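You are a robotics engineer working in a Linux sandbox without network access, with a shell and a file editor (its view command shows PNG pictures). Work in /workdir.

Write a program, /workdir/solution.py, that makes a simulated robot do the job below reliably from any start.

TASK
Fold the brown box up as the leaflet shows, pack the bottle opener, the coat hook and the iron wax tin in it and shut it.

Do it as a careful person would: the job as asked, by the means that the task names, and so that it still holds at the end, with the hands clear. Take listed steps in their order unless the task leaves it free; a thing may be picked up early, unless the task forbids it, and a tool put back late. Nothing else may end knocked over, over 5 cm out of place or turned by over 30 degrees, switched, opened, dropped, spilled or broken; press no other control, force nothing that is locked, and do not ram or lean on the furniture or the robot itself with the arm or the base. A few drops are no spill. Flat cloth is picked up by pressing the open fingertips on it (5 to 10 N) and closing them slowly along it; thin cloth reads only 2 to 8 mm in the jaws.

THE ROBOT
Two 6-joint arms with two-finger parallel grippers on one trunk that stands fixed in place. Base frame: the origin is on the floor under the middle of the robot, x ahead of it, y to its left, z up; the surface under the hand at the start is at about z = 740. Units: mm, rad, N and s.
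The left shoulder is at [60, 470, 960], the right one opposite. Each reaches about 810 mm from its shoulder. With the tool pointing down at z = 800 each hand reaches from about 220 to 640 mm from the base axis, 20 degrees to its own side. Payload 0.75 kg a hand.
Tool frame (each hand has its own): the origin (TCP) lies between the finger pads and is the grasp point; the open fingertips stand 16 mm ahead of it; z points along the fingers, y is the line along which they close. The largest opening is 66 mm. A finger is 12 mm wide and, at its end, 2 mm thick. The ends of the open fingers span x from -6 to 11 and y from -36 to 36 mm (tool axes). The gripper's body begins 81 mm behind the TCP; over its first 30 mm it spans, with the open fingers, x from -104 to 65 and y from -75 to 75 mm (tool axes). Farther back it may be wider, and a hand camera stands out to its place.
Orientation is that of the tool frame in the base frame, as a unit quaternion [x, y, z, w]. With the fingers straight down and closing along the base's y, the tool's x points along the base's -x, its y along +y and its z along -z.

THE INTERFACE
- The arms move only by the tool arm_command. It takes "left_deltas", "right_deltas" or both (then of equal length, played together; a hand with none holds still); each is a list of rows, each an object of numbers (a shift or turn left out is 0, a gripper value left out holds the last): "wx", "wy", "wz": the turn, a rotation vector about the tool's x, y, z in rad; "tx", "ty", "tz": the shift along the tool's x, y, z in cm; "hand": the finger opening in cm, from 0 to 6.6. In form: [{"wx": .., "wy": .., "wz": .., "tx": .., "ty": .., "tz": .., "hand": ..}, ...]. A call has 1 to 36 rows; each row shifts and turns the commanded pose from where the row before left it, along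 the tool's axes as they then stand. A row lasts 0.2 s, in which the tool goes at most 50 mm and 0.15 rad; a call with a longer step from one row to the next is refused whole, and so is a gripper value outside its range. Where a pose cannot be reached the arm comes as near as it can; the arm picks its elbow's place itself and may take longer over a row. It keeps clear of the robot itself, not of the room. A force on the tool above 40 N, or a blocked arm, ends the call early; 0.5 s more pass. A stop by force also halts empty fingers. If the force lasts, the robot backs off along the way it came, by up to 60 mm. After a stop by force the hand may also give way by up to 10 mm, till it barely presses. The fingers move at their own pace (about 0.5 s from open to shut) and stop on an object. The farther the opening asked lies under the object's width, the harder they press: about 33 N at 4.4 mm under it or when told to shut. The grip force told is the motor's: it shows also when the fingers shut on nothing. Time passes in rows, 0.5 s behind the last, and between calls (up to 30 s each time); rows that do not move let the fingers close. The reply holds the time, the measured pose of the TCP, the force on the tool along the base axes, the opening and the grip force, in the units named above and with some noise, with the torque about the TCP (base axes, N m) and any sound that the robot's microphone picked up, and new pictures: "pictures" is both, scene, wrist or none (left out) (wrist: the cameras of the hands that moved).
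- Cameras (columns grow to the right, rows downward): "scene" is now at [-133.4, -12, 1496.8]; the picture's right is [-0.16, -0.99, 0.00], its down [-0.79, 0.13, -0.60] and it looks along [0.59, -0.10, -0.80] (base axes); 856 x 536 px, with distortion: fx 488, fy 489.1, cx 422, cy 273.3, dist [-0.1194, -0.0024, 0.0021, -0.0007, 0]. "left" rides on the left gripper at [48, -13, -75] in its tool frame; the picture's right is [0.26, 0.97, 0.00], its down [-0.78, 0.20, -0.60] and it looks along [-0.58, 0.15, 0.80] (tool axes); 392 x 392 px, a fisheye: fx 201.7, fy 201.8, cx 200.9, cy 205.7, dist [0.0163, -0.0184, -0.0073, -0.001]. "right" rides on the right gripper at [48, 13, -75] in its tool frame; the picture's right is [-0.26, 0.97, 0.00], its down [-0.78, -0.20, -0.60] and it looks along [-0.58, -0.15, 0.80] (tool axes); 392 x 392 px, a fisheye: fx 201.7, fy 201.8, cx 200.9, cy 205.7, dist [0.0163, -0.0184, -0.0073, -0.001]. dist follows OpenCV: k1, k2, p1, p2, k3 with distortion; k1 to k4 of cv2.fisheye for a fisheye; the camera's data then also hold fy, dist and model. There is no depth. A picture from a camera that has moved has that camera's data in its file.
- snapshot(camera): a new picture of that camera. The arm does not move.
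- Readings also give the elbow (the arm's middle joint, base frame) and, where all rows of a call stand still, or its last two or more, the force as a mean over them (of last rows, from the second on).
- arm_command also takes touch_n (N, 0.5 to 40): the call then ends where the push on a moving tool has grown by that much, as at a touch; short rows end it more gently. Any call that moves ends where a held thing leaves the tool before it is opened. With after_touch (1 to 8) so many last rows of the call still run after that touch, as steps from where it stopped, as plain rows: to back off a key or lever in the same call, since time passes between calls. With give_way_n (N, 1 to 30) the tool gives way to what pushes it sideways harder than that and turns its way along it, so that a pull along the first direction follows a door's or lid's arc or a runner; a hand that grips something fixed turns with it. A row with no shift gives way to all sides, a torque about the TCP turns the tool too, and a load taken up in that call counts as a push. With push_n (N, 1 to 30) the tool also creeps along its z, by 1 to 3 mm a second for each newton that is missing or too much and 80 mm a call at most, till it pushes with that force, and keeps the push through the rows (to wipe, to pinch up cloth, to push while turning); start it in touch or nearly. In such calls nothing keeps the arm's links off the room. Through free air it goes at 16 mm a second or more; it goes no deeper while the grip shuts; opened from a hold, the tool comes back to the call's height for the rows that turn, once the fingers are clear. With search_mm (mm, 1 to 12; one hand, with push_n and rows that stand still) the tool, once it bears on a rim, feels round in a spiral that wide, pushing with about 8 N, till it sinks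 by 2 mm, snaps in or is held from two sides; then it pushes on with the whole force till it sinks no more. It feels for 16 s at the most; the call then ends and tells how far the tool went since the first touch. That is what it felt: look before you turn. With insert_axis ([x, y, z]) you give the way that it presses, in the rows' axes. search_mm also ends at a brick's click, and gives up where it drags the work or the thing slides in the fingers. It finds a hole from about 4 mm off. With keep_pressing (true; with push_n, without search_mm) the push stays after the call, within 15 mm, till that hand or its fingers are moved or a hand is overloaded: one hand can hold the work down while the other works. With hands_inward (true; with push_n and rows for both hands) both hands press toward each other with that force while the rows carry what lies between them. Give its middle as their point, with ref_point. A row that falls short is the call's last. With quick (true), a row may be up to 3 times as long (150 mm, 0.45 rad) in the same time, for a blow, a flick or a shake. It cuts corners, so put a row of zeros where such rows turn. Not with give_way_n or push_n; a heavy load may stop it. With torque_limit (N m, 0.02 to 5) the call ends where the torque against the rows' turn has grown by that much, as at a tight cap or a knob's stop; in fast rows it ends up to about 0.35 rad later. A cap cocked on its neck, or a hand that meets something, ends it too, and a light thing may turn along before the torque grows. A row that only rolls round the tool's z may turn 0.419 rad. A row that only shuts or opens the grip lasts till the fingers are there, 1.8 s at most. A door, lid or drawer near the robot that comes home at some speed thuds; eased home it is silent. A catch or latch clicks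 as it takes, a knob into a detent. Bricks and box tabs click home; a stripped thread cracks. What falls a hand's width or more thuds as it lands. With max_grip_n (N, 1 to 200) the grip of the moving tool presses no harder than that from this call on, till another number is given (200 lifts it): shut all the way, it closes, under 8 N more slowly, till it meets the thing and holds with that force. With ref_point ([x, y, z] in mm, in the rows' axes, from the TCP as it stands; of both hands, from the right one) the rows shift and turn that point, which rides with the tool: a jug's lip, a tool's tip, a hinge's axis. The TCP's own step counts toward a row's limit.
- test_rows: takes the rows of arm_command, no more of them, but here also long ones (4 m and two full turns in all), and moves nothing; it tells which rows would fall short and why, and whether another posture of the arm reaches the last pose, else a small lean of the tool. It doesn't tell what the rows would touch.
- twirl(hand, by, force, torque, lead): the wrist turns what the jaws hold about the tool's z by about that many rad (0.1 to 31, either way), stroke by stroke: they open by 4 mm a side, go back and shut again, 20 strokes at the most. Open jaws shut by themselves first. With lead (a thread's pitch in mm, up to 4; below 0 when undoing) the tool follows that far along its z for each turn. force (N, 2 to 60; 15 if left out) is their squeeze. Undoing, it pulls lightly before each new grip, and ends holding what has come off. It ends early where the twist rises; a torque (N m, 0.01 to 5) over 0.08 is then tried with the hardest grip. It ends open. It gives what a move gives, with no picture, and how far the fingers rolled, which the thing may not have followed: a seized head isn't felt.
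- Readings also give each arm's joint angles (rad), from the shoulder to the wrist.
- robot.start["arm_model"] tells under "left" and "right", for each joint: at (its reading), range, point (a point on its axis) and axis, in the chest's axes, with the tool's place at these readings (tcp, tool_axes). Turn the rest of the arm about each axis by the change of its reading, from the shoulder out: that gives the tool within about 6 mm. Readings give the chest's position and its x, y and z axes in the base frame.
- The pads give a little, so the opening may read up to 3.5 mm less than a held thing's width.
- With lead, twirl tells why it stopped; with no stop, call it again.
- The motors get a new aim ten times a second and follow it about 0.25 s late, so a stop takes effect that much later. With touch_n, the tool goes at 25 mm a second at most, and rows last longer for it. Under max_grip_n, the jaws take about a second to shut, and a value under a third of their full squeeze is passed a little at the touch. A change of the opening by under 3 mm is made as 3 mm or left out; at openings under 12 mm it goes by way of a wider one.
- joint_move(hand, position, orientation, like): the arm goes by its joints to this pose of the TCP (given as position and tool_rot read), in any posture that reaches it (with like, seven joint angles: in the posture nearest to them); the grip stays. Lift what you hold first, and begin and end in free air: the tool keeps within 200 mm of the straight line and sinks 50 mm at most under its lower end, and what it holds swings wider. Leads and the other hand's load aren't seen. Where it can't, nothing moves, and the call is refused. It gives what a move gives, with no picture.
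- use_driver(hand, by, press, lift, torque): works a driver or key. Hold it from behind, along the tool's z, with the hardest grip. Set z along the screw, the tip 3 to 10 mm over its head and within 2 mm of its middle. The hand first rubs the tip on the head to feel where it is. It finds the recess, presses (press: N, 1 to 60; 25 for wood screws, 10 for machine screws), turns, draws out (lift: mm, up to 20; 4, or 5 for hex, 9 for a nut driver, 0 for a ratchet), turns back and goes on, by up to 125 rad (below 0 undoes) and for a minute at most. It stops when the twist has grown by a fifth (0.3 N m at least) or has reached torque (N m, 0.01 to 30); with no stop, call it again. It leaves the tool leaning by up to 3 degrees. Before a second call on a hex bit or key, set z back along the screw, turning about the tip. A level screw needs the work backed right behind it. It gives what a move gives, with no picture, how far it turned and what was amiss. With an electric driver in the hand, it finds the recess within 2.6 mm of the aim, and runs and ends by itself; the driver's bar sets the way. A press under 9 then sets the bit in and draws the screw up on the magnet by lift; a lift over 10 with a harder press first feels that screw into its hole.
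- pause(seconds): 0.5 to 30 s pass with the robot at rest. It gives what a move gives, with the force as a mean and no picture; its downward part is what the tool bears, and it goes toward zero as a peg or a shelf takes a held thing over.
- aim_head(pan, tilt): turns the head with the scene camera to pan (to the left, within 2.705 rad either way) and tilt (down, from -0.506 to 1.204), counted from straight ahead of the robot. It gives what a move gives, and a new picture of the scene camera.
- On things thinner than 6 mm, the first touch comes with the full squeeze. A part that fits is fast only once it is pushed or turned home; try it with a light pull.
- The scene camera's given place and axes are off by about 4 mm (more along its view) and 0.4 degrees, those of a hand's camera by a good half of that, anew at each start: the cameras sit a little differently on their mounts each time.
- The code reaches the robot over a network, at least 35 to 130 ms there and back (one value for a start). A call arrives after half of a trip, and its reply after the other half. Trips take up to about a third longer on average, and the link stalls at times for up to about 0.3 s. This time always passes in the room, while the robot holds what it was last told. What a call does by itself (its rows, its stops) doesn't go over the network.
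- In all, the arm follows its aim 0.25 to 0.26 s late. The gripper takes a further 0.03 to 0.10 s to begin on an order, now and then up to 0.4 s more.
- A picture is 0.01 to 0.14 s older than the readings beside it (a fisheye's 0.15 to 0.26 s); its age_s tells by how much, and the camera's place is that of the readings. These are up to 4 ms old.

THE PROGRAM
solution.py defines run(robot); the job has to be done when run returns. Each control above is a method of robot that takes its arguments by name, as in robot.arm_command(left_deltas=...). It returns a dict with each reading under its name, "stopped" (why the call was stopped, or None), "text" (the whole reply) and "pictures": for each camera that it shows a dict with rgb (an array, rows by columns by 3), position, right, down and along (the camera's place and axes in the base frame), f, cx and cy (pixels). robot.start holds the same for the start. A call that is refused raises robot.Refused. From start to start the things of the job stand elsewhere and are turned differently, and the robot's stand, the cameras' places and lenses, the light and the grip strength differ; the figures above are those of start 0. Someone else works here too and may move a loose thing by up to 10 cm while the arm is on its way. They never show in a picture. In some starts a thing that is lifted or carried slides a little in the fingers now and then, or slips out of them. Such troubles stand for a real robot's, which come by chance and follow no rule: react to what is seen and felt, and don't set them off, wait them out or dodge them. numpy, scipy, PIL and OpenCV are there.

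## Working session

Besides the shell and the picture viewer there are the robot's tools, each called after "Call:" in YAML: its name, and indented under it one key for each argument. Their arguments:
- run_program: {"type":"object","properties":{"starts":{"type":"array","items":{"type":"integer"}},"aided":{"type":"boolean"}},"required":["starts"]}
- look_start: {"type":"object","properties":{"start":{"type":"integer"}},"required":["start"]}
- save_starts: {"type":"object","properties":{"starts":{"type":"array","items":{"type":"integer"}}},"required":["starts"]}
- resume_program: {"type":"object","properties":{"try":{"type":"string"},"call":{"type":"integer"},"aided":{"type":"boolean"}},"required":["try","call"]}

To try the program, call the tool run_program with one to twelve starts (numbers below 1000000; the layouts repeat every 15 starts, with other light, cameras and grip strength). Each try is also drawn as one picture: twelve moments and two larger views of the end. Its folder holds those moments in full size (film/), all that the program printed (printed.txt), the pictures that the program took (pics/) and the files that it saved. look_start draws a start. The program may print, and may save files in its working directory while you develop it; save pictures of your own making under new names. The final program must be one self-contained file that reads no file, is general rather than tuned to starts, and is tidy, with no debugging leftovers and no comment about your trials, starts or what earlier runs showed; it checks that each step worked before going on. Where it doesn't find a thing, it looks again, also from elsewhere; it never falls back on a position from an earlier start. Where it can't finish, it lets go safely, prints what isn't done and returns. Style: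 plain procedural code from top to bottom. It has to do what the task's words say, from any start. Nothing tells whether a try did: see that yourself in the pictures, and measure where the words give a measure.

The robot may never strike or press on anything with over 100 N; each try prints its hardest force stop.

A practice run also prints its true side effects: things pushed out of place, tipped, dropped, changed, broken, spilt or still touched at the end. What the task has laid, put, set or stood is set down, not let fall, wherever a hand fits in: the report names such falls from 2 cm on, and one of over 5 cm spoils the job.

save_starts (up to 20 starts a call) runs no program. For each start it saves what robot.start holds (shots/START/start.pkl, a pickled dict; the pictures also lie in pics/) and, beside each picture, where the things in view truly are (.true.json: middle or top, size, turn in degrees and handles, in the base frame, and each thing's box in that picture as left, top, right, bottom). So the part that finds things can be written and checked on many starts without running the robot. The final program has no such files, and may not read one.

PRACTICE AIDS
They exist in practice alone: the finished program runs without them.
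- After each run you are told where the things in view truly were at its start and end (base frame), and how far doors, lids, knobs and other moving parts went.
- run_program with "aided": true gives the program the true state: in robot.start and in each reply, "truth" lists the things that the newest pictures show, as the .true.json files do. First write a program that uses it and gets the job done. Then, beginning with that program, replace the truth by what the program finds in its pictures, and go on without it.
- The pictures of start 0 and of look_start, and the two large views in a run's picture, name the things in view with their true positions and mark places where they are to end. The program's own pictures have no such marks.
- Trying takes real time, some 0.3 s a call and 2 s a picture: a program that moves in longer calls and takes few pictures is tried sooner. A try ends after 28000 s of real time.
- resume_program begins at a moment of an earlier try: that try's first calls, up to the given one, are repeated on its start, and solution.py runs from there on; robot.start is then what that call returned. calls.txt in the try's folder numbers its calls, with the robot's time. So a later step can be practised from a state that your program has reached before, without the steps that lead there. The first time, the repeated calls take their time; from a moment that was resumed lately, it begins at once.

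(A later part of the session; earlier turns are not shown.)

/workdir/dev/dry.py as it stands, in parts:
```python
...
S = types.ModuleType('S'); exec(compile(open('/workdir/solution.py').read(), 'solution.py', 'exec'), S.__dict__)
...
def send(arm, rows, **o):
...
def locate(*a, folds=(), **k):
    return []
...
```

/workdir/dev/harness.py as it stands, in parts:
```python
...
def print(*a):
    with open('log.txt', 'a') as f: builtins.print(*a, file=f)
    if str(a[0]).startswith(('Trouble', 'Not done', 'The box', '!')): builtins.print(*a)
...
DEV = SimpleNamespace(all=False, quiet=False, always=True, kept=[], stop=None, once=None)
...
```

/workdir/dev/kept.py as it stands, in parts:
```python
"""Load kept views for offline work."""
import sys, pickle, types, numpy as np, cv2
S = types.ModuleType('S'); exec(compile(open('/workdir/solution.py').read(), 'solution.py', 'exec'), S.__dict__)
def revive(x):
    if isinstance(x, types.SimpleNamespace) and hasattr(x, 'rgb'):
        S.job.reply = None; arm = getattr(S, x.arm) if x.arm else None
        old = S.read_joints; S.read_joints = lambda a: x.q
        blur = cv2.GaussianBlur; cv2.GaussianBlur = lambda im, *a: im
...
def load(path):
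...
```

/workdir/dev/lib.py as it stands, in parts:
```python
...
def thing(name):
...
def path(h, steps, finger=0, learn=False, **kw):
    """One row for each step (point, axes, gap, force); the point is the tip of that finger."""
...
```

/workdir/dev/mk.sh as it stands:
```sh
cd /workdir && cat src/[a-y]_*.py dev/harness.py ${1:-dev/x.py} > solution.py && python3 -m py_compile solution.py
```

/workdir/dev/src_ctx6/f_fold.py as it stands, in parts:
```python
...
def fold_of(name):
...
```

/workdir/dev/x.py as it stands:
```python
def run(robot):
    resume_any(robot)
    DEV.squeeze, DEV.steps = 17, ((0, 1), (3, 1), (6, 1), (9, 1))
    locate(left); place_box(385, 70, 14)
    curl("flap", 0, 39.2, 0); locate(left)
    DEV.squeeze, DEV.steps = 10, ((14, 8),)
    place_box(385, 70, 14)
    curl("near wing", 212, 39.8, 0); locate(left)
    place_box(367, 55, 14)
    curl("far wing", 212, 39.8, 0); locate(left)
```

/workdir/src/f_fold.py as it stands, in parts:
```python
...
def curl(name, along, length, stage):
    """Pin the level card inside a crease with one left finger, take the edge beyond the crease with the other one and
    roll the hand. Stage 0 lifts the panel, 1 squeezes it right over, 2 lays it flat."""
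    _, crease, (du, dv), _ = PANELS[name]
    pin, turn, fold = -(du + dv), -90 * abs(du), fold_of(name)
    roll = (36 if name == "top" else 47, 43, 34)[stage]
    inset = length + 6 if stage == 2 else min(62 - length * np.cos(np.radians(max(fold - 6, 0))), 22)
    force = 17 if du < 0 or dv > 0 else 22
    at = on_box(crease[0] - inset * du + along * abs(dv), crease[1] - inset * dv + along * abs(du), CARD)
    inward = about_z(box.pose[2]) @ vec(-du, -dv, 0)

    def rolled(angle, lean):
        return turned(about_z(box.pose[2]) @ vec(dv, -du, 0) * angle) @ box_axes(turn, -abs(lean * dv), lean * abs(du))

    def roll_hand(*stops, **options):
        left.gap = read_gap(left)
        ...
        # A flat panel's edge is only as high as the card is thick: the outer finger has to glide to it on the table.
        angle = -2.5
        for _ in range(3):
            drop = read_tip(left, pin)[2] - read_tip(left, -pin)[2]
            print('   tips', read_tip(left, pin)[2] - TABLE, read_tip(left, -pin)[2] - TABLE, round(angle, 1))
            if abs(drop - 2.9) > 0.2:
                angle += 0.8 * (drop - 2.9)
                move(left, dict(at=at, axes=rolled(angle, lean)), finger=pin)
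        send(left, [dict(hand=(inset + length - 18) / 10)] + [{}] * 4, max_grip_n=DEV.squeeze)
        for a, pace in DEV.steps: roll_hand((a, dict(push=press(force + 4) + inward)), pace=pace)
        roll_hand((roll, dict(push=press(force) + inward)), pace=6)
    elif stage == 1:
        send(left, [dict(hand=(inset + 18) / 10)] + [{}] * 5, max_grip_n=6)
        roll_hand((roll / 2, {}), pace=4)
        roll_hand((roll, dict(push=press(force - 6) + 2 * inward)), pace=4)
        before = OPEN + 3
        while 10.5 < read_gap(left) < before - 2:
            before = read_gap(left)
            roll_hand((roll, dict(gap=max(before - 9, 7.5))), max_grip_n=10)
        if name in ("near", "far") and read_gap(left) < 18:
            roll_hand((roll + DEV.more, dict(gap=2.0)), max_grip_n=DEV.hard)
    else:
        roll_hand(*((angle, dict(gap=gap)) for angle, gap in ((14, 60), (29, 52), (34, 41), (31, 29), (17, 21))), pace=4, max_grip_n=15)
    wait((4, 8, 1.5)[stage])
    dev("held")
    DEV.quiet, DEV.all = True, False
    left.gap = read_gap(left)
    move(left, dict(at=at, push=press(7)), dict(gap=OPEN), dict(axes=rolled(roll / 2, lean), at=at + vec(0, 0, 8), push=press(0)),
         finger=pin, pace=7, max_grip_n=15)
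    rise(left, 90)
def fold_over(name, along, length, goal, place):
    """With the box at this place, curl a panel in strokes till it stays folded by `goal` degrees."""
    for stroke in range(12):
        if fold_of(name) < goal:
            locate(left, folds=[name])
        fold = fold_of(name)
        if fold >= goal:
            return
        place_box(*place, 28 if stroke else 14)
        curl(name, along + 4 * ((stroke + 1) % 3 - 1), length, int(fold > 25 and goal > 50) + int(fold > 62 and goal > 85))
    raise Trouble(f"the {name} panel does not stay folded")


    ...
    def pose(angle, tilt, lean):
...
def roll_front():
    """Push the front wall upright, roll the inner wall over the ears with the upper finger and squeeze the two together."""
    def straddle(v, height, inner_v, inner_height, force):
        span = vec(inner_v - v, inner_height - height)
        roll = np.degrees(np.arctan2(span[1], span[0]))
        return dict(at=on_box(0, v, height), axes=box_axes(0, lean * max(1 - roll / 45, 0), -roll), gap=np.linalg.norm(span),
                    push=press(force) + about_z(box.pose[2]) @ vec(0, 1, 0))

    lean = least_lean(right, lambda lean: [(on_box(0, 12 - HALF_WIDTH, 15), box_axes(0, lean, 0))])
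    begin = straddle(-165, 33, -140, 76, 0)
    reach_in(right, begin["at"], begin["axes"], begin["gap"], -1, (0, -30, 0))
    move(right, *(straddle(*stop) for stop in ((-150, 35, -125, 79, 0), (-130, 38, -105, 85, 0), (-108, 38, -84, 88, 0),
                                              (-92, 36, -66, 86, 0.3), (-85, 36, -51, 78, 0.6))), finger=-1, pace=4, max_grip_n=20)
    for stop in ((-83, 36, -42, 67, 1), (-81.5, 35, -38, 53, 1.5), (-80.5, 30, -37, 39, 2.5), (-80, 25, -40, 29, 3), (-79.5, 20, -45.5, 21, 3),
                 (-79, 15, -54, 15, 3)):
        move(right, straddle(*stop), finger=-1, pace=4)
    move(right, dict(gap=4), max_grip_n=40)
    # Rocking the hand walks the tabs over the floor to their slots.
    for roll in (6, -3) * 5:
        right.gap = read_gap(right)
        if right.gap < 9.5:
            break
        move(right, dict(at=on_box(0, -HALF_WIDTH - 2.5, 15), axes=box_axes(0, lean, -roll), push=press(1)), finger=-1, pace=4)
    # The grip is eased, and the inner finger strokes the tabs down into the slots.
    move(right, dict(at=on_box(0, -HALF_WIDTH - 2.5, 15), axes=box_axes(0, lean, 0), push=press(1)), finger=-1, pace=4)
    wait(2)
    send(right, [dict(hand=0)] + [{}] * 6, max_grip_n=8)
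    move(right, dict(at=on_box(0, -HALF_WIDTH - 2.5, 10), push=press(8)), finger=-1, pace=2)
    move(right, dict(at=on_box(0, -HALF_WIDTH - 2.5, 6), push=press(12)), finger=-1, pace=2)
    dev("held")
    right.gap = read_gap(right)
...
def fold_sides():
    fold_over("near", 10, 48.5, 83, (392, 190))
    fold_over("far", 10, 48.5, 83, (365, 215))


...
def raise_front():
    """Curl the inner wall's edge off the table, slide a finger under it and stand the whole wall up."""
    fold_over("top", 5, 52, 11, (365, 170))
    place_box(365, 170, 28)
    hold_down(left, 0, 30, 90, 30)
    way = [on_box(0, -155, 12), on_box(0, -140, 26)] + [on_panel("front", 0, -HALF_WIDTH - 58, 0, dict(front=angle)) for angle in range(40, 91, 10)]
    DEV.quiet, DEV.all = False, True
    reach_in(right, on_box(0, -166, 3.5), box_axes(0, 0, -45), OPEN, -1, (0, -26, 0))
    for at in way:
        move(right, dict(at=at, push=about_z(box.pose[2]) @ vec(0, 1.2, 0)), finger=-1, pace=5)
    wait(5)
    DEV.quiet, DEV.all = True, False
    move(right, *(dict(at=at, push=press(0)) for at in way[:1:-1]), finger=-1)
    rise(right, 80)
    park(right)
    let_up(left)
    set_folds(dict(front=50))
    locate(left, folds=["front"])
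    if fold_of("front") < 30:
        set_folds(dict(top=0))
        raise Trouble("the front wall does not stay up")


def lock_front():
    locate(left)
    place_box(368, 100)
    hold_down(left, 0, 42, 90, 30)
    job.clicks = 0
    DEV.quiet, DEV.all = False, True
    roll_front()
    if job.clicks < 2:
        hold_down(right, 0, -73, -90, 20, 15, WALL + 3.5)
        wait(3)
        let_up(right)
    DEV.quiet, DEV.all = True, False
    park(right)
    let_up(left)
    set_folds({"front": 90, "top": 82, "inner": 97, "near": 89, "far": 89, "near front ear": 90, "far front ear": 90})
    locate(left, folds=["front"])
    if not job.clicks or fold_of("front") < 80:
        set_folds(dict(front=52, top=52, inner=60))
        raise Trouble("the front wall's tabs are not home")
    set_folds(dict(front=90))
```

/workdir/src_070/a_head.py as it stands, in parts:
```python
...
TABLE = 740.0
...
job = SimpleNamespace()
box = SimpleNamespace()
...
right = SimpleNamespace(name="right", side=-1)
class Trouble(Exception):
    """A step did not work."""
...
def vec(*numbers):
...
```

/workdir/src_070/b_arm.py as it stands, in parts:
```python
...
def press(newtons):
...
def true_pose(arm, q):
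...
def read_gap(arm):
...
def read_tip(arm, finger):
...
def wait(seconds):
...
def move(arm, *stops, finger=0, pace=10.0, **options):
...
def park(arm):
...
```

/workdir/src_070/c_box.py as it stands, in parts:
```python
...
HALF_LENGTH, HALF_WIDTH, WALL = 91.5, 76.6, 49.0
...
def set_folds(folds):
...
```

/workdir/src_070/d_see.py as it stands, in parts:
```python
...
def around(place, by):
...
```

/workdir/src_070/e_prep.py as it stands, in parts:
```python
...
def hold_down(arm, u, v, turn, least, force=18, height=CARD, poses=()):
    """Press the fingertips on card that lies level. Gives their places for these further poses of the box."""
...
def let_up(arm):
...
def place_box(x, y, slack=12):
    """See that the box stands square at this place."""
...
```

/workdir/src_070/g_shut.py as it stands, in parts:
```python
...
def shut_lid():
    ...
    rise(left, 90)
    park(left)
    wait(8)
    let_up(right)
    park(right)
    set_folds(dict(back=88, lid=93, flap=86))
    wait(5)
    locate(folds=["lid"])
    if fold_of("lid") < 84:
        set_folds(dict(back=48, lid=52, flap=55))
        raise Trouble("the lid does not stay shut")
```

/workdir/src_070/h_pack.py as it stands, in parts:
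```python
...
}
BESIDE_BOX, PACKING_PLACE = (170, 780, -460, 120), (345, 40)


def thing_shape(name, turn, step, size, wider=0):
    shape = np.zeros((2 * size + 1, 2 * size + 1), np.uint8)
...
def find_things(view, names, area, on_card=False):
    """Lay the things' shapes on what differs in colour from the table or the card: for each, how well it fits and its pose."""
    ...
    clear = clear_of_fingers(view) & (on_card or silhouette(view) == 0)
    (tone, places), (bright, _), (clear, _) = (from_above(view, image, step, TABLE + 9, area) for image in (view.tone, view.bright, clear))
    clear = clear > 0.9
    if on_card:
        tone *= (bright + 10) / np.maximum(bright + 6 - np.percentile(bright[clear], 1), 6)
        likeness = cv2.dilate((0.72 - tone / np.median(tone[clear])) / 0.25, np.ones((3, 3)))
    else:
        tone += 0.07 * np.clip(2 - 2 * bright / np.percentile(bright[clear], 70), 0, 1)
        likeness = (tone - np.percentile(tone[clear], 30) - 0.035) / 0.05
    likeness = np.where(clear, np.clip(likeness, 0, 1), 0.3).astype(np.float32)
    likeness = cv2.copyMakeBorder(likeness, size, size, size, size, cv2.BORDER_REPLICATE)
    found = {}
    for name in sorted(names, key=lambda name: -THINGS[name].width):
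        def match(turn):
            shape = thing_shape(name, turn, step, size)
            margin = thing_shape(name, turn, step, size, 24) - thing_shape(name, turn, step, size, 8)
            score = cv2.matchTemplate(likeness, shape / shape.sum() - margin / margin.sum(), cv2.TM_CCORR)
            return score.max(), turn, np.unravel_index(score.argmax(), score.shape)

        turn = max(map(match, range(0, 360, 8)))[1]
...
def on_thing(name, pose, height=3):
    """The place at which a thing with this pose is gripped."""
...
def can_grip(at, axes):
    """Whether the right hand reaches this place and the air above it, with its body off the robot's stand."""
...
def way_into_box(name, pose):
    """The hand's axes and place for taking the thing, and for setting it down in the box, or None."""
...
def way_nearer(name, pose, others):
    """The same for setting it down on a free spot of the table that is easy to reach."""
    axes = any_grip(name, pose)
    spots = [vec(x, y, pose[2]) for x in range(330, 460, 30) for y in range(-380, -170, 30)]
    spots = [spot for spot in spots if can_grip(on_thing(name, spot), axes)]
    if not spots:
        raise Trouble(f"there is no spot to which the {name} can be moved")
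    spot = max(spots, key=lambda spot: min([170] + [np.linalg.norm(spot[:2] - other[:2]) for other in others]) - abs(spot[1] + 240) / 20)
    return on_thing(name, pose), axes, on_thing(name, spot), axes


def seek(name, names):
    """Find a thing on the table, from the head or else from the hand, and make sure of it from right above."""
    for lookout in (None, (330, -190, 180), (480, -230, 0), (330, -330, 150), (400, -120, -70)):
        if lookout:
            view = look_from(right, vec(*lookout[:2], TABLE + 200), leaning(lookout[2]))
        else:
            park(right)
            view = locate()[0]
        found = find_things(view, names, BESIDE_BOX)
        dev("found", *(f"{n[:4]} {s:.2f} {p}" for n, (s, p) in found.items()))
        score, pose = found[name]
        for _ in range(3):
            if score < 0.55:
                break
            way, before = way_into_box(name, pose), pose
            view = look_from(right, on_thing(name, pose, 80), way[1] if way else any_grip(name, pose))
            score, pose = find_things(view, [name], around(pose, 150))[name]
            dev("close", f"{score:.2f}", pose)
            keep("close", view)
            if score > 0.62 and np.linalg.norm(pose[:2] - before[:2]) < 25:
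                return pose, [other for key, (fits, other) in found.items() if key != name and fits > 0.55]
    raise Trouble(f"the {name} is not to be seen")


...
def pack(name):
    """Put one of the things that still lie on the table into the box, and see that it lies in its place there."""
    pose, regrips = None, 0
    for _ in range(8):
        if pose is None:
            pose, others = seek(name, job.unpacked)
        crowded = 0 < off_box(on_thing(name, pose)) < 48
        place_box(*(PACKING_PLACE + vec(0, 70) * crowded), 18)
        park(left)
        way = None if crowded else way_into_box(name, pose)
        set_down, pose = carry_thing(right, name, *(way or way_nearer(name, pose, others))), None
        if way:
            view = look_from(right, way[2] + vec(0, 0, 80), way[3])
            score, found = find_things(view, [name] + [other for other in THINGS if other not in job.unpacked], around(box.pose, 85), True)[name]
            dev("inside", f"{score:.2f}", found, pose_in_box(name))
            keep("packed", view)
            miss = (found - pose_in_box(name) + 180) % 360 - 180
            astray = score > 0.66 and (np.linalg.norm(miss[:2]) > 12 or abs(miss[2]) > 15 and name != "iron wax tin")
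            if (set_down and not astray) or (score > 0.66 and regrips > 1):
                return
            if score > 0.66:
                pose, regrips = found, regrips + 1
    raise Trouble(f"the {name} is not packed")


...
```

```bash
cd /workdir; grep -vE 'tips' runs/073_start12/log.txt | cut -c1-90
```

```text
#213 seen 281 0.010 0.94 [343.8 216.3   3.1] 
#222 seen 243 0.007 0.79 [384.2  71.9   0.5] box=382,73,1/0/0 near=87.3
CURL flap inset 22 stage 0 fold 0 lean 0
 226l [0 279 2] e[2 -1 -1] F19 g65.9/0 box=382,73,0/0/0
 227l [0 279 1] e[2 -1 -1] F19 g65.9/0 
 228l [0 279 1] e[2 -1 -1] F20 g65.9/0 
 229l [0 279 1] e[2 -1 -1] F20 g65.9/0 box=382,73,1/0/0
 230l [0 279 1] e[2 0 -1] F21 g61.2/15 box=382,75,1/0/0
 231l [0 277 3] e[2 2 -1] F21 g61.2/16 flap=5.3
 232l [0 277 5] e[2 2 -1] F22 g60.8/16 flap=9.6
 233l [0 277 6] e[1 2 -1] F21 g60.5/16 flap=13.4
 234l [0 276 8] e[1 2 -1] F24 g60.1/15 flap=17.1
 235l [0 267 25] e[0 -3 -8] F18 g41.0/0 box=382,75,1/1/0 flap=3.7
#241 seen 257 0.007 0.96 [378.1  71.7  -0.4] box=376,72,1/0/0
CURL near wing inset 22 stage 0 fold 0 lean 0
 245l [-98 212 2] e[0 -1 -0] F21 g65.5/0 
 246l [-98 212 1] e[0 -1 -0] F18 g65.9/1 
 247l [-98 212 1] e[1 -1 -0] F16 g62.4/9 box=375,72,1/0/0
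 248l [-95 212 11] e[0 -1 -1] F24 g60.5/8 box=375,72,1/-1/0 nw=25.8
 249l [-86 212 25] e[2 -1 -4] F24 g49.5/8 nw=73.7
#255 seen 336 0.017 0.92 [381.3  70.8  -2.1] box=378,71,1/-2/0 nw=40.5
#264 seen 207 0.006 0.76 [368.2  52.9  -0.4] box=365,54,1/0/0
CURL far wing inset 22 stage 0 fold 0 lean 0
 268l [98 212 2] e[-0 1 -1] F24 g65.9/1 
 269l [98 212 1] e[-0 1 -1] F22 g65.9/0 
 270l [98 212 1] e[1 1 -1] F23 g61.2/10 box=367,54,1/-1/0
 271l [95 212 10] e[-1 2 -1] F15 g59.3/9 box=369,53,1/1/0 fw=24.9
 272l [85 212 25] e[-5 2 -6] F27 g45.2/0 box=370,53,1/1/0 fw=9.3
#278 seen 289 0.007 0.95 [368.8  54.8  -0.3] box=366,55,1/0/0
```

```bash
cd /workdir; python3 - <<'E'
p='src/f_fold.py'; s=open(p).read()
s=s.replace('''        send(left, [dict(hand=(inset + length - 18) / 10)] + [{}] * 4, max_grip_n=DEV.squeeze)
        for a, pace in DEV.steps: roll_hand((a, dict(push=press(force + 4) + inward)), pace=pace)
        roll_hand((roll, dict(push=press(force) + inward)), pace=6)
''','''        send(left, [dict(hand=(inset + length - 18) / 10)] + [{}] * 4, max_grip_n=11)
        roll_hand((angle + 3, dict(push=press(force + 3) + inward)), (14, {}), (roll, dict(push=press(force) + inward)), pace=6.5)
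''')
s=s.replace('''    inset = length + 6 if stage == 2 else min(62 - length * np.cos(np.radians(max(fold - 6, 0))), 22)
''','''    inset = length + 6 if stage == 2 else min(62 - length * np.cos(np.radians(max(fold - 6, 0))), 28 if fold > 70 else 22)
''')
s=s.replace('''        if name in ("near", "far") and read_gap(left) < 18:
            roll_hand((roll + DEV.more, dict(gap=2.0)), max_grip_n=DEV.hard)
''','''        if name in ("near", "far") and read_gap(left) < 24:
            roll_hand((roll + 5, dict(gap=2.0)), max_grip_n=20)
''')
s=s.replace('''        fold = fold_of(name)
        if fold >= goal:
            return
        place_box(*place, 28 if stroke else 14)
        curl(name, along + 4 * ((stroke + 1) % 3 - 1), length, int(fold > 25 and goal > 50) + int(fold > 62 and goal > 85))
''','''        fold = fold_of(name)
        if fold >= goal - max(stroke - 4, 0) * (goal > 50):
            return
        place_box(*place, 28 if stroke else 14)
        curl(name, along + 4 * ((stroke + 1) % 3 - 1), length, int(fold > 25 and goal > 50) + int(fold > 62 and "wing" in name))
''')
s=s.replace('48.5, 83,','48.5, 87.5,')
s=s.replace('''    begin = straddle(-165, 33, -140, 76, 0)
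''','''    begin = straddle(-165, 27, -140, 76, 0)
''')
s=s.replace('''((-150, 35, -125, 79, 0), (-130, 38, -105, 85, 0), (-108, 38, -84, 88, 0),
                                              (-92, 36, -66, 86, 0.3), (-85, 36, -51, 78, 0.6))), finger=-1, pace=4, max_grip_n=20)
    for stop in ((-83, 36, -42, 67, 1), (-81.5, 35, -38, 53, 1.5), (-80.5, 30, -37, 39, 2.5), (-80, 25, -40, 29, 3), (-79.5, 20, -45.5, 21, 3),
                 (-79, 15, -54, 15, 3)):
        move(right, straddle(*stop), finger=-1, pace=4)
''','''((-150, 27, -125, 79, 0), (-130, 27, -105, 85, 0), (-108, 29, -84, 88, 0),
                                              (-92, 29, -66, 86, 0.3), (-85, 28, -51, 78, 0.6))), finger=-1, pace=4, max_grip_n=20)
    for stop in ((-83, 28, -42, 67, 1), (-81.5, 27, -38, 53, 1.5), (-80.5, 25, -37, 39, 2.5), (-80, 22, -40, 29, 3), (-79.5, 18, -45.5, 21, 3),
                 (-79, 15, -54, 15, 3)):
        move(right, straddle(*stop), finger=-1, pace=4)
        if read_tip(right, 1)[2] > TABLE + stop[3] + 28:
            raise Trouble("the inner wall is caught on the ears")
''')
s=s.replace('''    for roll in (6, -3) * 5:
        right.gap = read_gap(right)
        if right.gap < 9.5:
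            break
''','''    for stroke, roll in enumerate((6, -3) * 5):
        right.gap = read_gap(right)
        if right.gap < 9.5 and stroke > 1:
            break
''')
open(p,'w').write(s)

p='src/g_shut.py'; s=open(p).read()
print(s[:200])
p='src/f_fold.py'; s=open(p).read()
i=s.index('def lock_front():')
s=s[:i]+'''def lock_front():
    """The wall is locked once its tabs have clicked and it stands by itself."""
    locate(left)
    place_box(368, 100)
    hold_down(left, 0, 42, 90, 30)
    DEV.quiet, DEV.all = False, True
    roll_front()
    DEV.quiet, DEV.all = True, False
    park(right)
    let_up(left)
    set_folds({"front": 90, "top": 82, "inner": 97, "near": 89, "far": 89, "near front ear": 90, "far front ear": 90})
    locate(left, folds=["front"])
    if fold_of("front") < 80:
        set_folds(dict(front=52, top=52, inner=60))
        job.clicks = 0
        raise Trouble("the front wall does not stand")
    set_folds(dict(front=90))
    for u in (0, -50, 50):
        if job.clicks < 2:
            DEV.quiet, DEV.all = False, True
            hold_down(left, u, -70.5, 90, 4, 22, WALL + 3.5)
            wait(2)
            let_up(left)
            DEV.quiet, DEV.all = True, False
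    if job.clicks < 2:
        raise Trouble("the front wall's tabs are not home")
'''
s=s.replace('''    fold_over("top", 5, 52, 11, (365, 170))
''','''    job.clicks = 0
    fold_over("top", 5, 52, 11, (365, 170))
''')
open(p,'w').write(s)

p='src/g_shut.py'; s=open(p).read()
s=s.replace('if fold_of("lid") < 84:','if fold_of("lid") < 85:')
open(p,'w').write(s)

p='src/h_pack.py'; s=open(p).read()
s=s.replace('''        likeness = (tone - np.percentile(tone[clear], 30) - 0.035) / 0.05
''','''        likeness = (tone - np.percentile(tone[clear], 30) - 0.035) / 0.05
        # What is far wider than any of the things is not the blue table.
        clear &= cv2.morphologyEx((likeness > 0.5).astype(np.uint8), cv2.MORPH_OPEN, np.ones((50, 50))) == 0
''')
s=s.replace('''    spots = [vec(x, y, pose[2]) for x in range(330, 460, 30) for y in range(-380, -170, 30)]
    spots = [spot for spot in spots if can_grip(on_thing(name, spot), axes)]
''','''    spots = [vec(x, y, pose[2]) for x in range(330, 550, 30) for y in range(-310, -170, 30)]
    spots = [spot for spot in spots if can_grip(on_thing(name, spot), axes) and way_into_box(name, spot)]
''')
s=s.replace('''min([170] + [np.linalg.norm(spot[:2] - other[:2]) for other in others]) - abs(spot[1] + 240) / 20)''',
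'''min([150] + [np.linalg.norm(spot[:2] - other[:2]) for other in others])
               - np.linalg.norm(spot[:2] - (400, -240)) / 20)''')
open(p,'w').write(s)
E
echo 'def run(robot):
    begin(robot); work(0)' > dev/x.py; sh dev/mk.sh; sed -n 30,200p dev/dry.py | cut -c1-220 | tail -42
```

```text
def crease_lid():
    # The flap is only half folded: its spring is what keeps the lid shut.
    fold_over("flap", 0, 39.2, 34, (385, 70))
    fold_over("near wing", 212, 39.8, 89, (385, 70))
    fo
            d, i = tree.query(P); j = d.argmin()
            if d[j] < 30: note(f'{k}~other.{names[i[j]]}', d[j])
            d = np.linalg.norm(np.maximum(0, P[:, [0, 2]] - [168, 833]), axis=1).min()
            if d < 25 and k != 'forearm': note(f'{k}~stand', d)
            if not k.startswith('finger'):
                if P[:, 2].min() - 740 < 20: note(f'{k}~table', P[:, 2].min() - 740)
                for n, d in panel_clear(P).items():
                    if d < 10: note(f'{k}~{n}', d)
    LOG.clear(); S.job.reply = FAKE.reply(); FAKE.n += 1
    if worst:
        import traceback
        fr = [f for f in traceback.extract_stack() if f.filename == 'solution.py' and f.name not in ('move', 'swing', 'rise')][-1]
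        msg = f'{arm.name} {fr.name}:{fr.lineno} ' + ' '.join(f'{k}={v:.0f}' for k, v in sorted(worst.items(), key=lambda x: x[1])[:4])
        if msg != getattr(send, 'last', ''): print(msg)
        send.last = msg
    return True
S.rows_to, S.send = rows_to, send
def locate(*a, folds=(), **k):
    return []
S.locate = locate
old_curl = S.curl
def curl(name, *a):
    old_curl(name, *a); f = S.fold_of(name); S.set_folds({name: 15 if f < 4 else 36 if f < 20 else 82 if f < 60 else 99}); return True
S.curl = curl
S.Proxy.changes = lambda *a: ''
S.dev = S.keep = S.mark = S.snap = lambda *a, **k: None
S.DEV.dry = True; S.print = lambda *a: None
def start(pose):
    S.begin(FAKE); S.job.robot = FAKE; S.box.pose[:] = pose
    for arm in (S.left, S.right):
        vars(arm).pop('q', None); S.home(arm)
LAYOUTS = [(433,10,-1),(424,103,31),(448,73,-21),(419,82,-3),(441,74,15),(367,11,-18),(399,69,5),(323,109,2),(441,164,0),(410,57,7),(406,96,34),(424,92,-15),(431,54,4),(413,79,10),(431,166,5)]
if __name__ == '__main__':
    import traceback
    def guarded(f, *a):
        try: f(*a)
        except S.Trouble as e: print('TROUBLE', e, [f'{f.name}:{f.lineno}' for f in traceback.extract_tb(e.__traceback__)][1:-1])
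    if 'drag' in sys.argv:
        for pose in LAYOUTS: print(pose); start(pose); guarded(S.place_box, 392, 190)
    start((392, 190, 0))
    for what, step in S.STEPS[3:]:
        if 'packing' not in what: print('--', what); guarded(step)
```

```bash
cd /workdir; sed -i 's/82 if f < 60 else 99/88 if f < 60 else 99/' dev/dry.py; python3 dev/dry.py 2>&1 | grep -v '^--' | cut -c1-130 | tail -24; cat > /tmp/k.py <<'E'
import sys,glob; sys.path.insert(0,'/workdir/dev')
from kept import *
import pickle
d=pickle.load(open('runs/070_start8/mark_9.pkl','rb')); vars(S.box).update(d[3]); S.box.pose[:]=345,40,0
for f in sorted(glob.glob('runs/070_start8/*close.pkl'))[:6]:
    v,t=load(f); n='coat hook' if int(f[16:20])>660 else 'bottle opener'
    c=S.true_pose(v.arm,v.q)[0]
    print(f[16:20],n,c[:2],S.find_things(v,[n],S.around(c,150))[n], t[n]['centre'])
for f in sorted(glob.glob('runs/070_start8/06[89]*seen.pkl'))[:2]+sorted(glob.glob('runs/070_start5/14[1-4]*seen.pkl'))[:4]:
    (vs,p,fo),t=load(f); S.box.pose[:]=p; S.box.folds[:]=fo
    print(f[5:20],{k[:4]:(round(float(s),2),p.round()) for k,(s,p) in S.find_things(vs[0],list(S.THINGS),S.BESIDE_BOX).items()})
E
python3 /tmp/k.py
```

```text
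left fold_ear:825 eye~other.eye=26
left fold_ear:825 d405~other.eye=11 d405~other.wrist=18 d405~other.rail=24
right roll_front:860 rail~other.eye=23
right roll_front:860 rail~other.eye=18
right roll_front:863 rail~other.eye=18
right roll_front:869 rail~other.eye=25
right roll_front:869 rail~other.eye=24
right roll_front:871 rail~other.eye=29
right roll_front:874 rail~other.eye=29
right roll_front:875 rail~inner=8 rail~other.eye=29
right roll_front:878 rail~inner=8 rail~other.eye=29
left raise_lid:974 rail~other.forearm=16
left raise_lid:977 rail~other.forearm=22
left shut_lid:1002 rail~flap=0 eye~lid=2 rail~lid=3 eye~flap=7
left shut_lid:1002 rail~lid=0 rail~flap=0 d405~lid=0 eye~lid=0
left shut_lid:1002 rail~lid=0 d405~lid=0 d405~flap=0 d405~far wing=0
left shut_lid:1003 rail~lid=0 d405~lid=0 d405~far wing=0 wrist~lid=0
left shut_lid:1005 rail~lid=0 d405~lid=0 d405~far wing=0 wrist~lid=0
left shut_lid:1005 rail~lid=0 d405~far wing=0 wrist~flap=0 forearm~flap=1
left shut_lid:1005 rail~lid=0 d405~far wing=0 wrist~flap=3 forearm~flap=9
left shut_lid:1005 rail~lid=0 d405~far wing=8
left shut_lid:1006 rail~lid=1
left send_both:238 rail~lid=2
left send_both:238 rail~lid=7
0632 bottle opener [ 372.1 -138.8] (np.float32(0.87076855), array([ 375.1, -140.3,   11.5])) [375.0, -138.0, 748.0]
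0667 coat hook [ 637.6 -220.6] (np.float32(0.6732679), array([ 646.6, -243.1,    5. ])) [643.0, -240.0, 749.0]
0685 coat hook [ 329.6 -362.4] (np.float32(0.48028415), array([ 329.6, -384.9,    5. ])) [328.0, -384.0, 749.0]
0691 coat hook [ 333.3 -364.6] (np.float32(0.4908467), array([ 328.8, -385.6,    6.5])) [328.0, -384.0, 749.0]
0697 coat hook [ 332.3 -364.2] (np.float32(0.43142936), array([ 231.8, -274.2,  265.5])) [328.0, -384.0, 749.0]
0703 coat hook [ 328.  -365.2] (np.float32(0.4108706), array([ 230.5, -279.7,  265.5])) [328.0, -384.0, 749.0]
070_start8/0682 {'iron': (0.87, array([ 377., -246.,  358.])), 'bott': (0.68, array([ 324., -362.,  184.])), 'coat': (0.31, array([676., 102., 330.]))}
070_start5/1414 {'iron': (0.89, array([ 268., -253.,  358.])), 'bott': (0.63, array([ 707., -268.,  158.])), 'coat': (0.77, array([ 396., -210.,  165.]))}
070_start5/1417 {'iron': (0.59, array([ 676., -254.,  358.])), 'bott': (0.67, array([ 708., -270.,  160.])), 'coat': (0.84, array([ 404., -212.,  165.]))}
070_start5/1437 {'iron': (0.88, array([ 268., -252.,  358.])), 'bott': (0.58, array([ 712., -271.,  163.])), 'coat': (0.44, array([ 464., -324.,   27.]))}
070_start5/1440 {'iron': (0.52, array([ 275., -258.,  358.])), 'bott': (0.5, array([ 756., -283.,   -4.])), 'coat': (0.45, array([ 761., -266.,  168.]))}
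```

```bash
cd /workdir; python3 - <<'E'
p='src/h_pack.py'; s=open(p).read()
s=s.replace('''def seek(name, names):
    """Find a thing on the table, from the head or else from the hand, and make sure of it from right above."""
    for lookout in (None, (330, -190, 180), (480, -230, 0), (330, -330, 150), (400, -120, -70)):
''','''def seek(name, names, attempt):
    """Find a thing on the table, from the head or else from the hand, and make sure of it from right above."""
    first = attempt // 2
    for lookout in LOOKOUTS[first:] + LOOKOUTS[:first]:
''')
s=s.replace('''BESIDE_BOX, PACKING_PLACE = (170, 780, -460, 120), (345, 40)
''','''BESIDE_BOX, PACKING_PLACE = (170, 780, -460, 120), (345, 40)
# Where the right hand looks from (x, y, turn) when the head's picture (None) does not show a thing.
LOOKOUTS = [None, (330, -190, 180), (480, -230, 0), (330, -330, 150), (400, -120, -70)]
''')
s=s.replace('''    for _ in range(8):
        if pose is None:
            pose, others = seek(name, job.unpacked)''','''    for attempt in range(8):
        if pose is None:
            pose, others = seek(name, job.unpacked, attempt)''')
open(p,'w').write(s)
E
sh dev/mk.sh
```

```text
(no output)
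```

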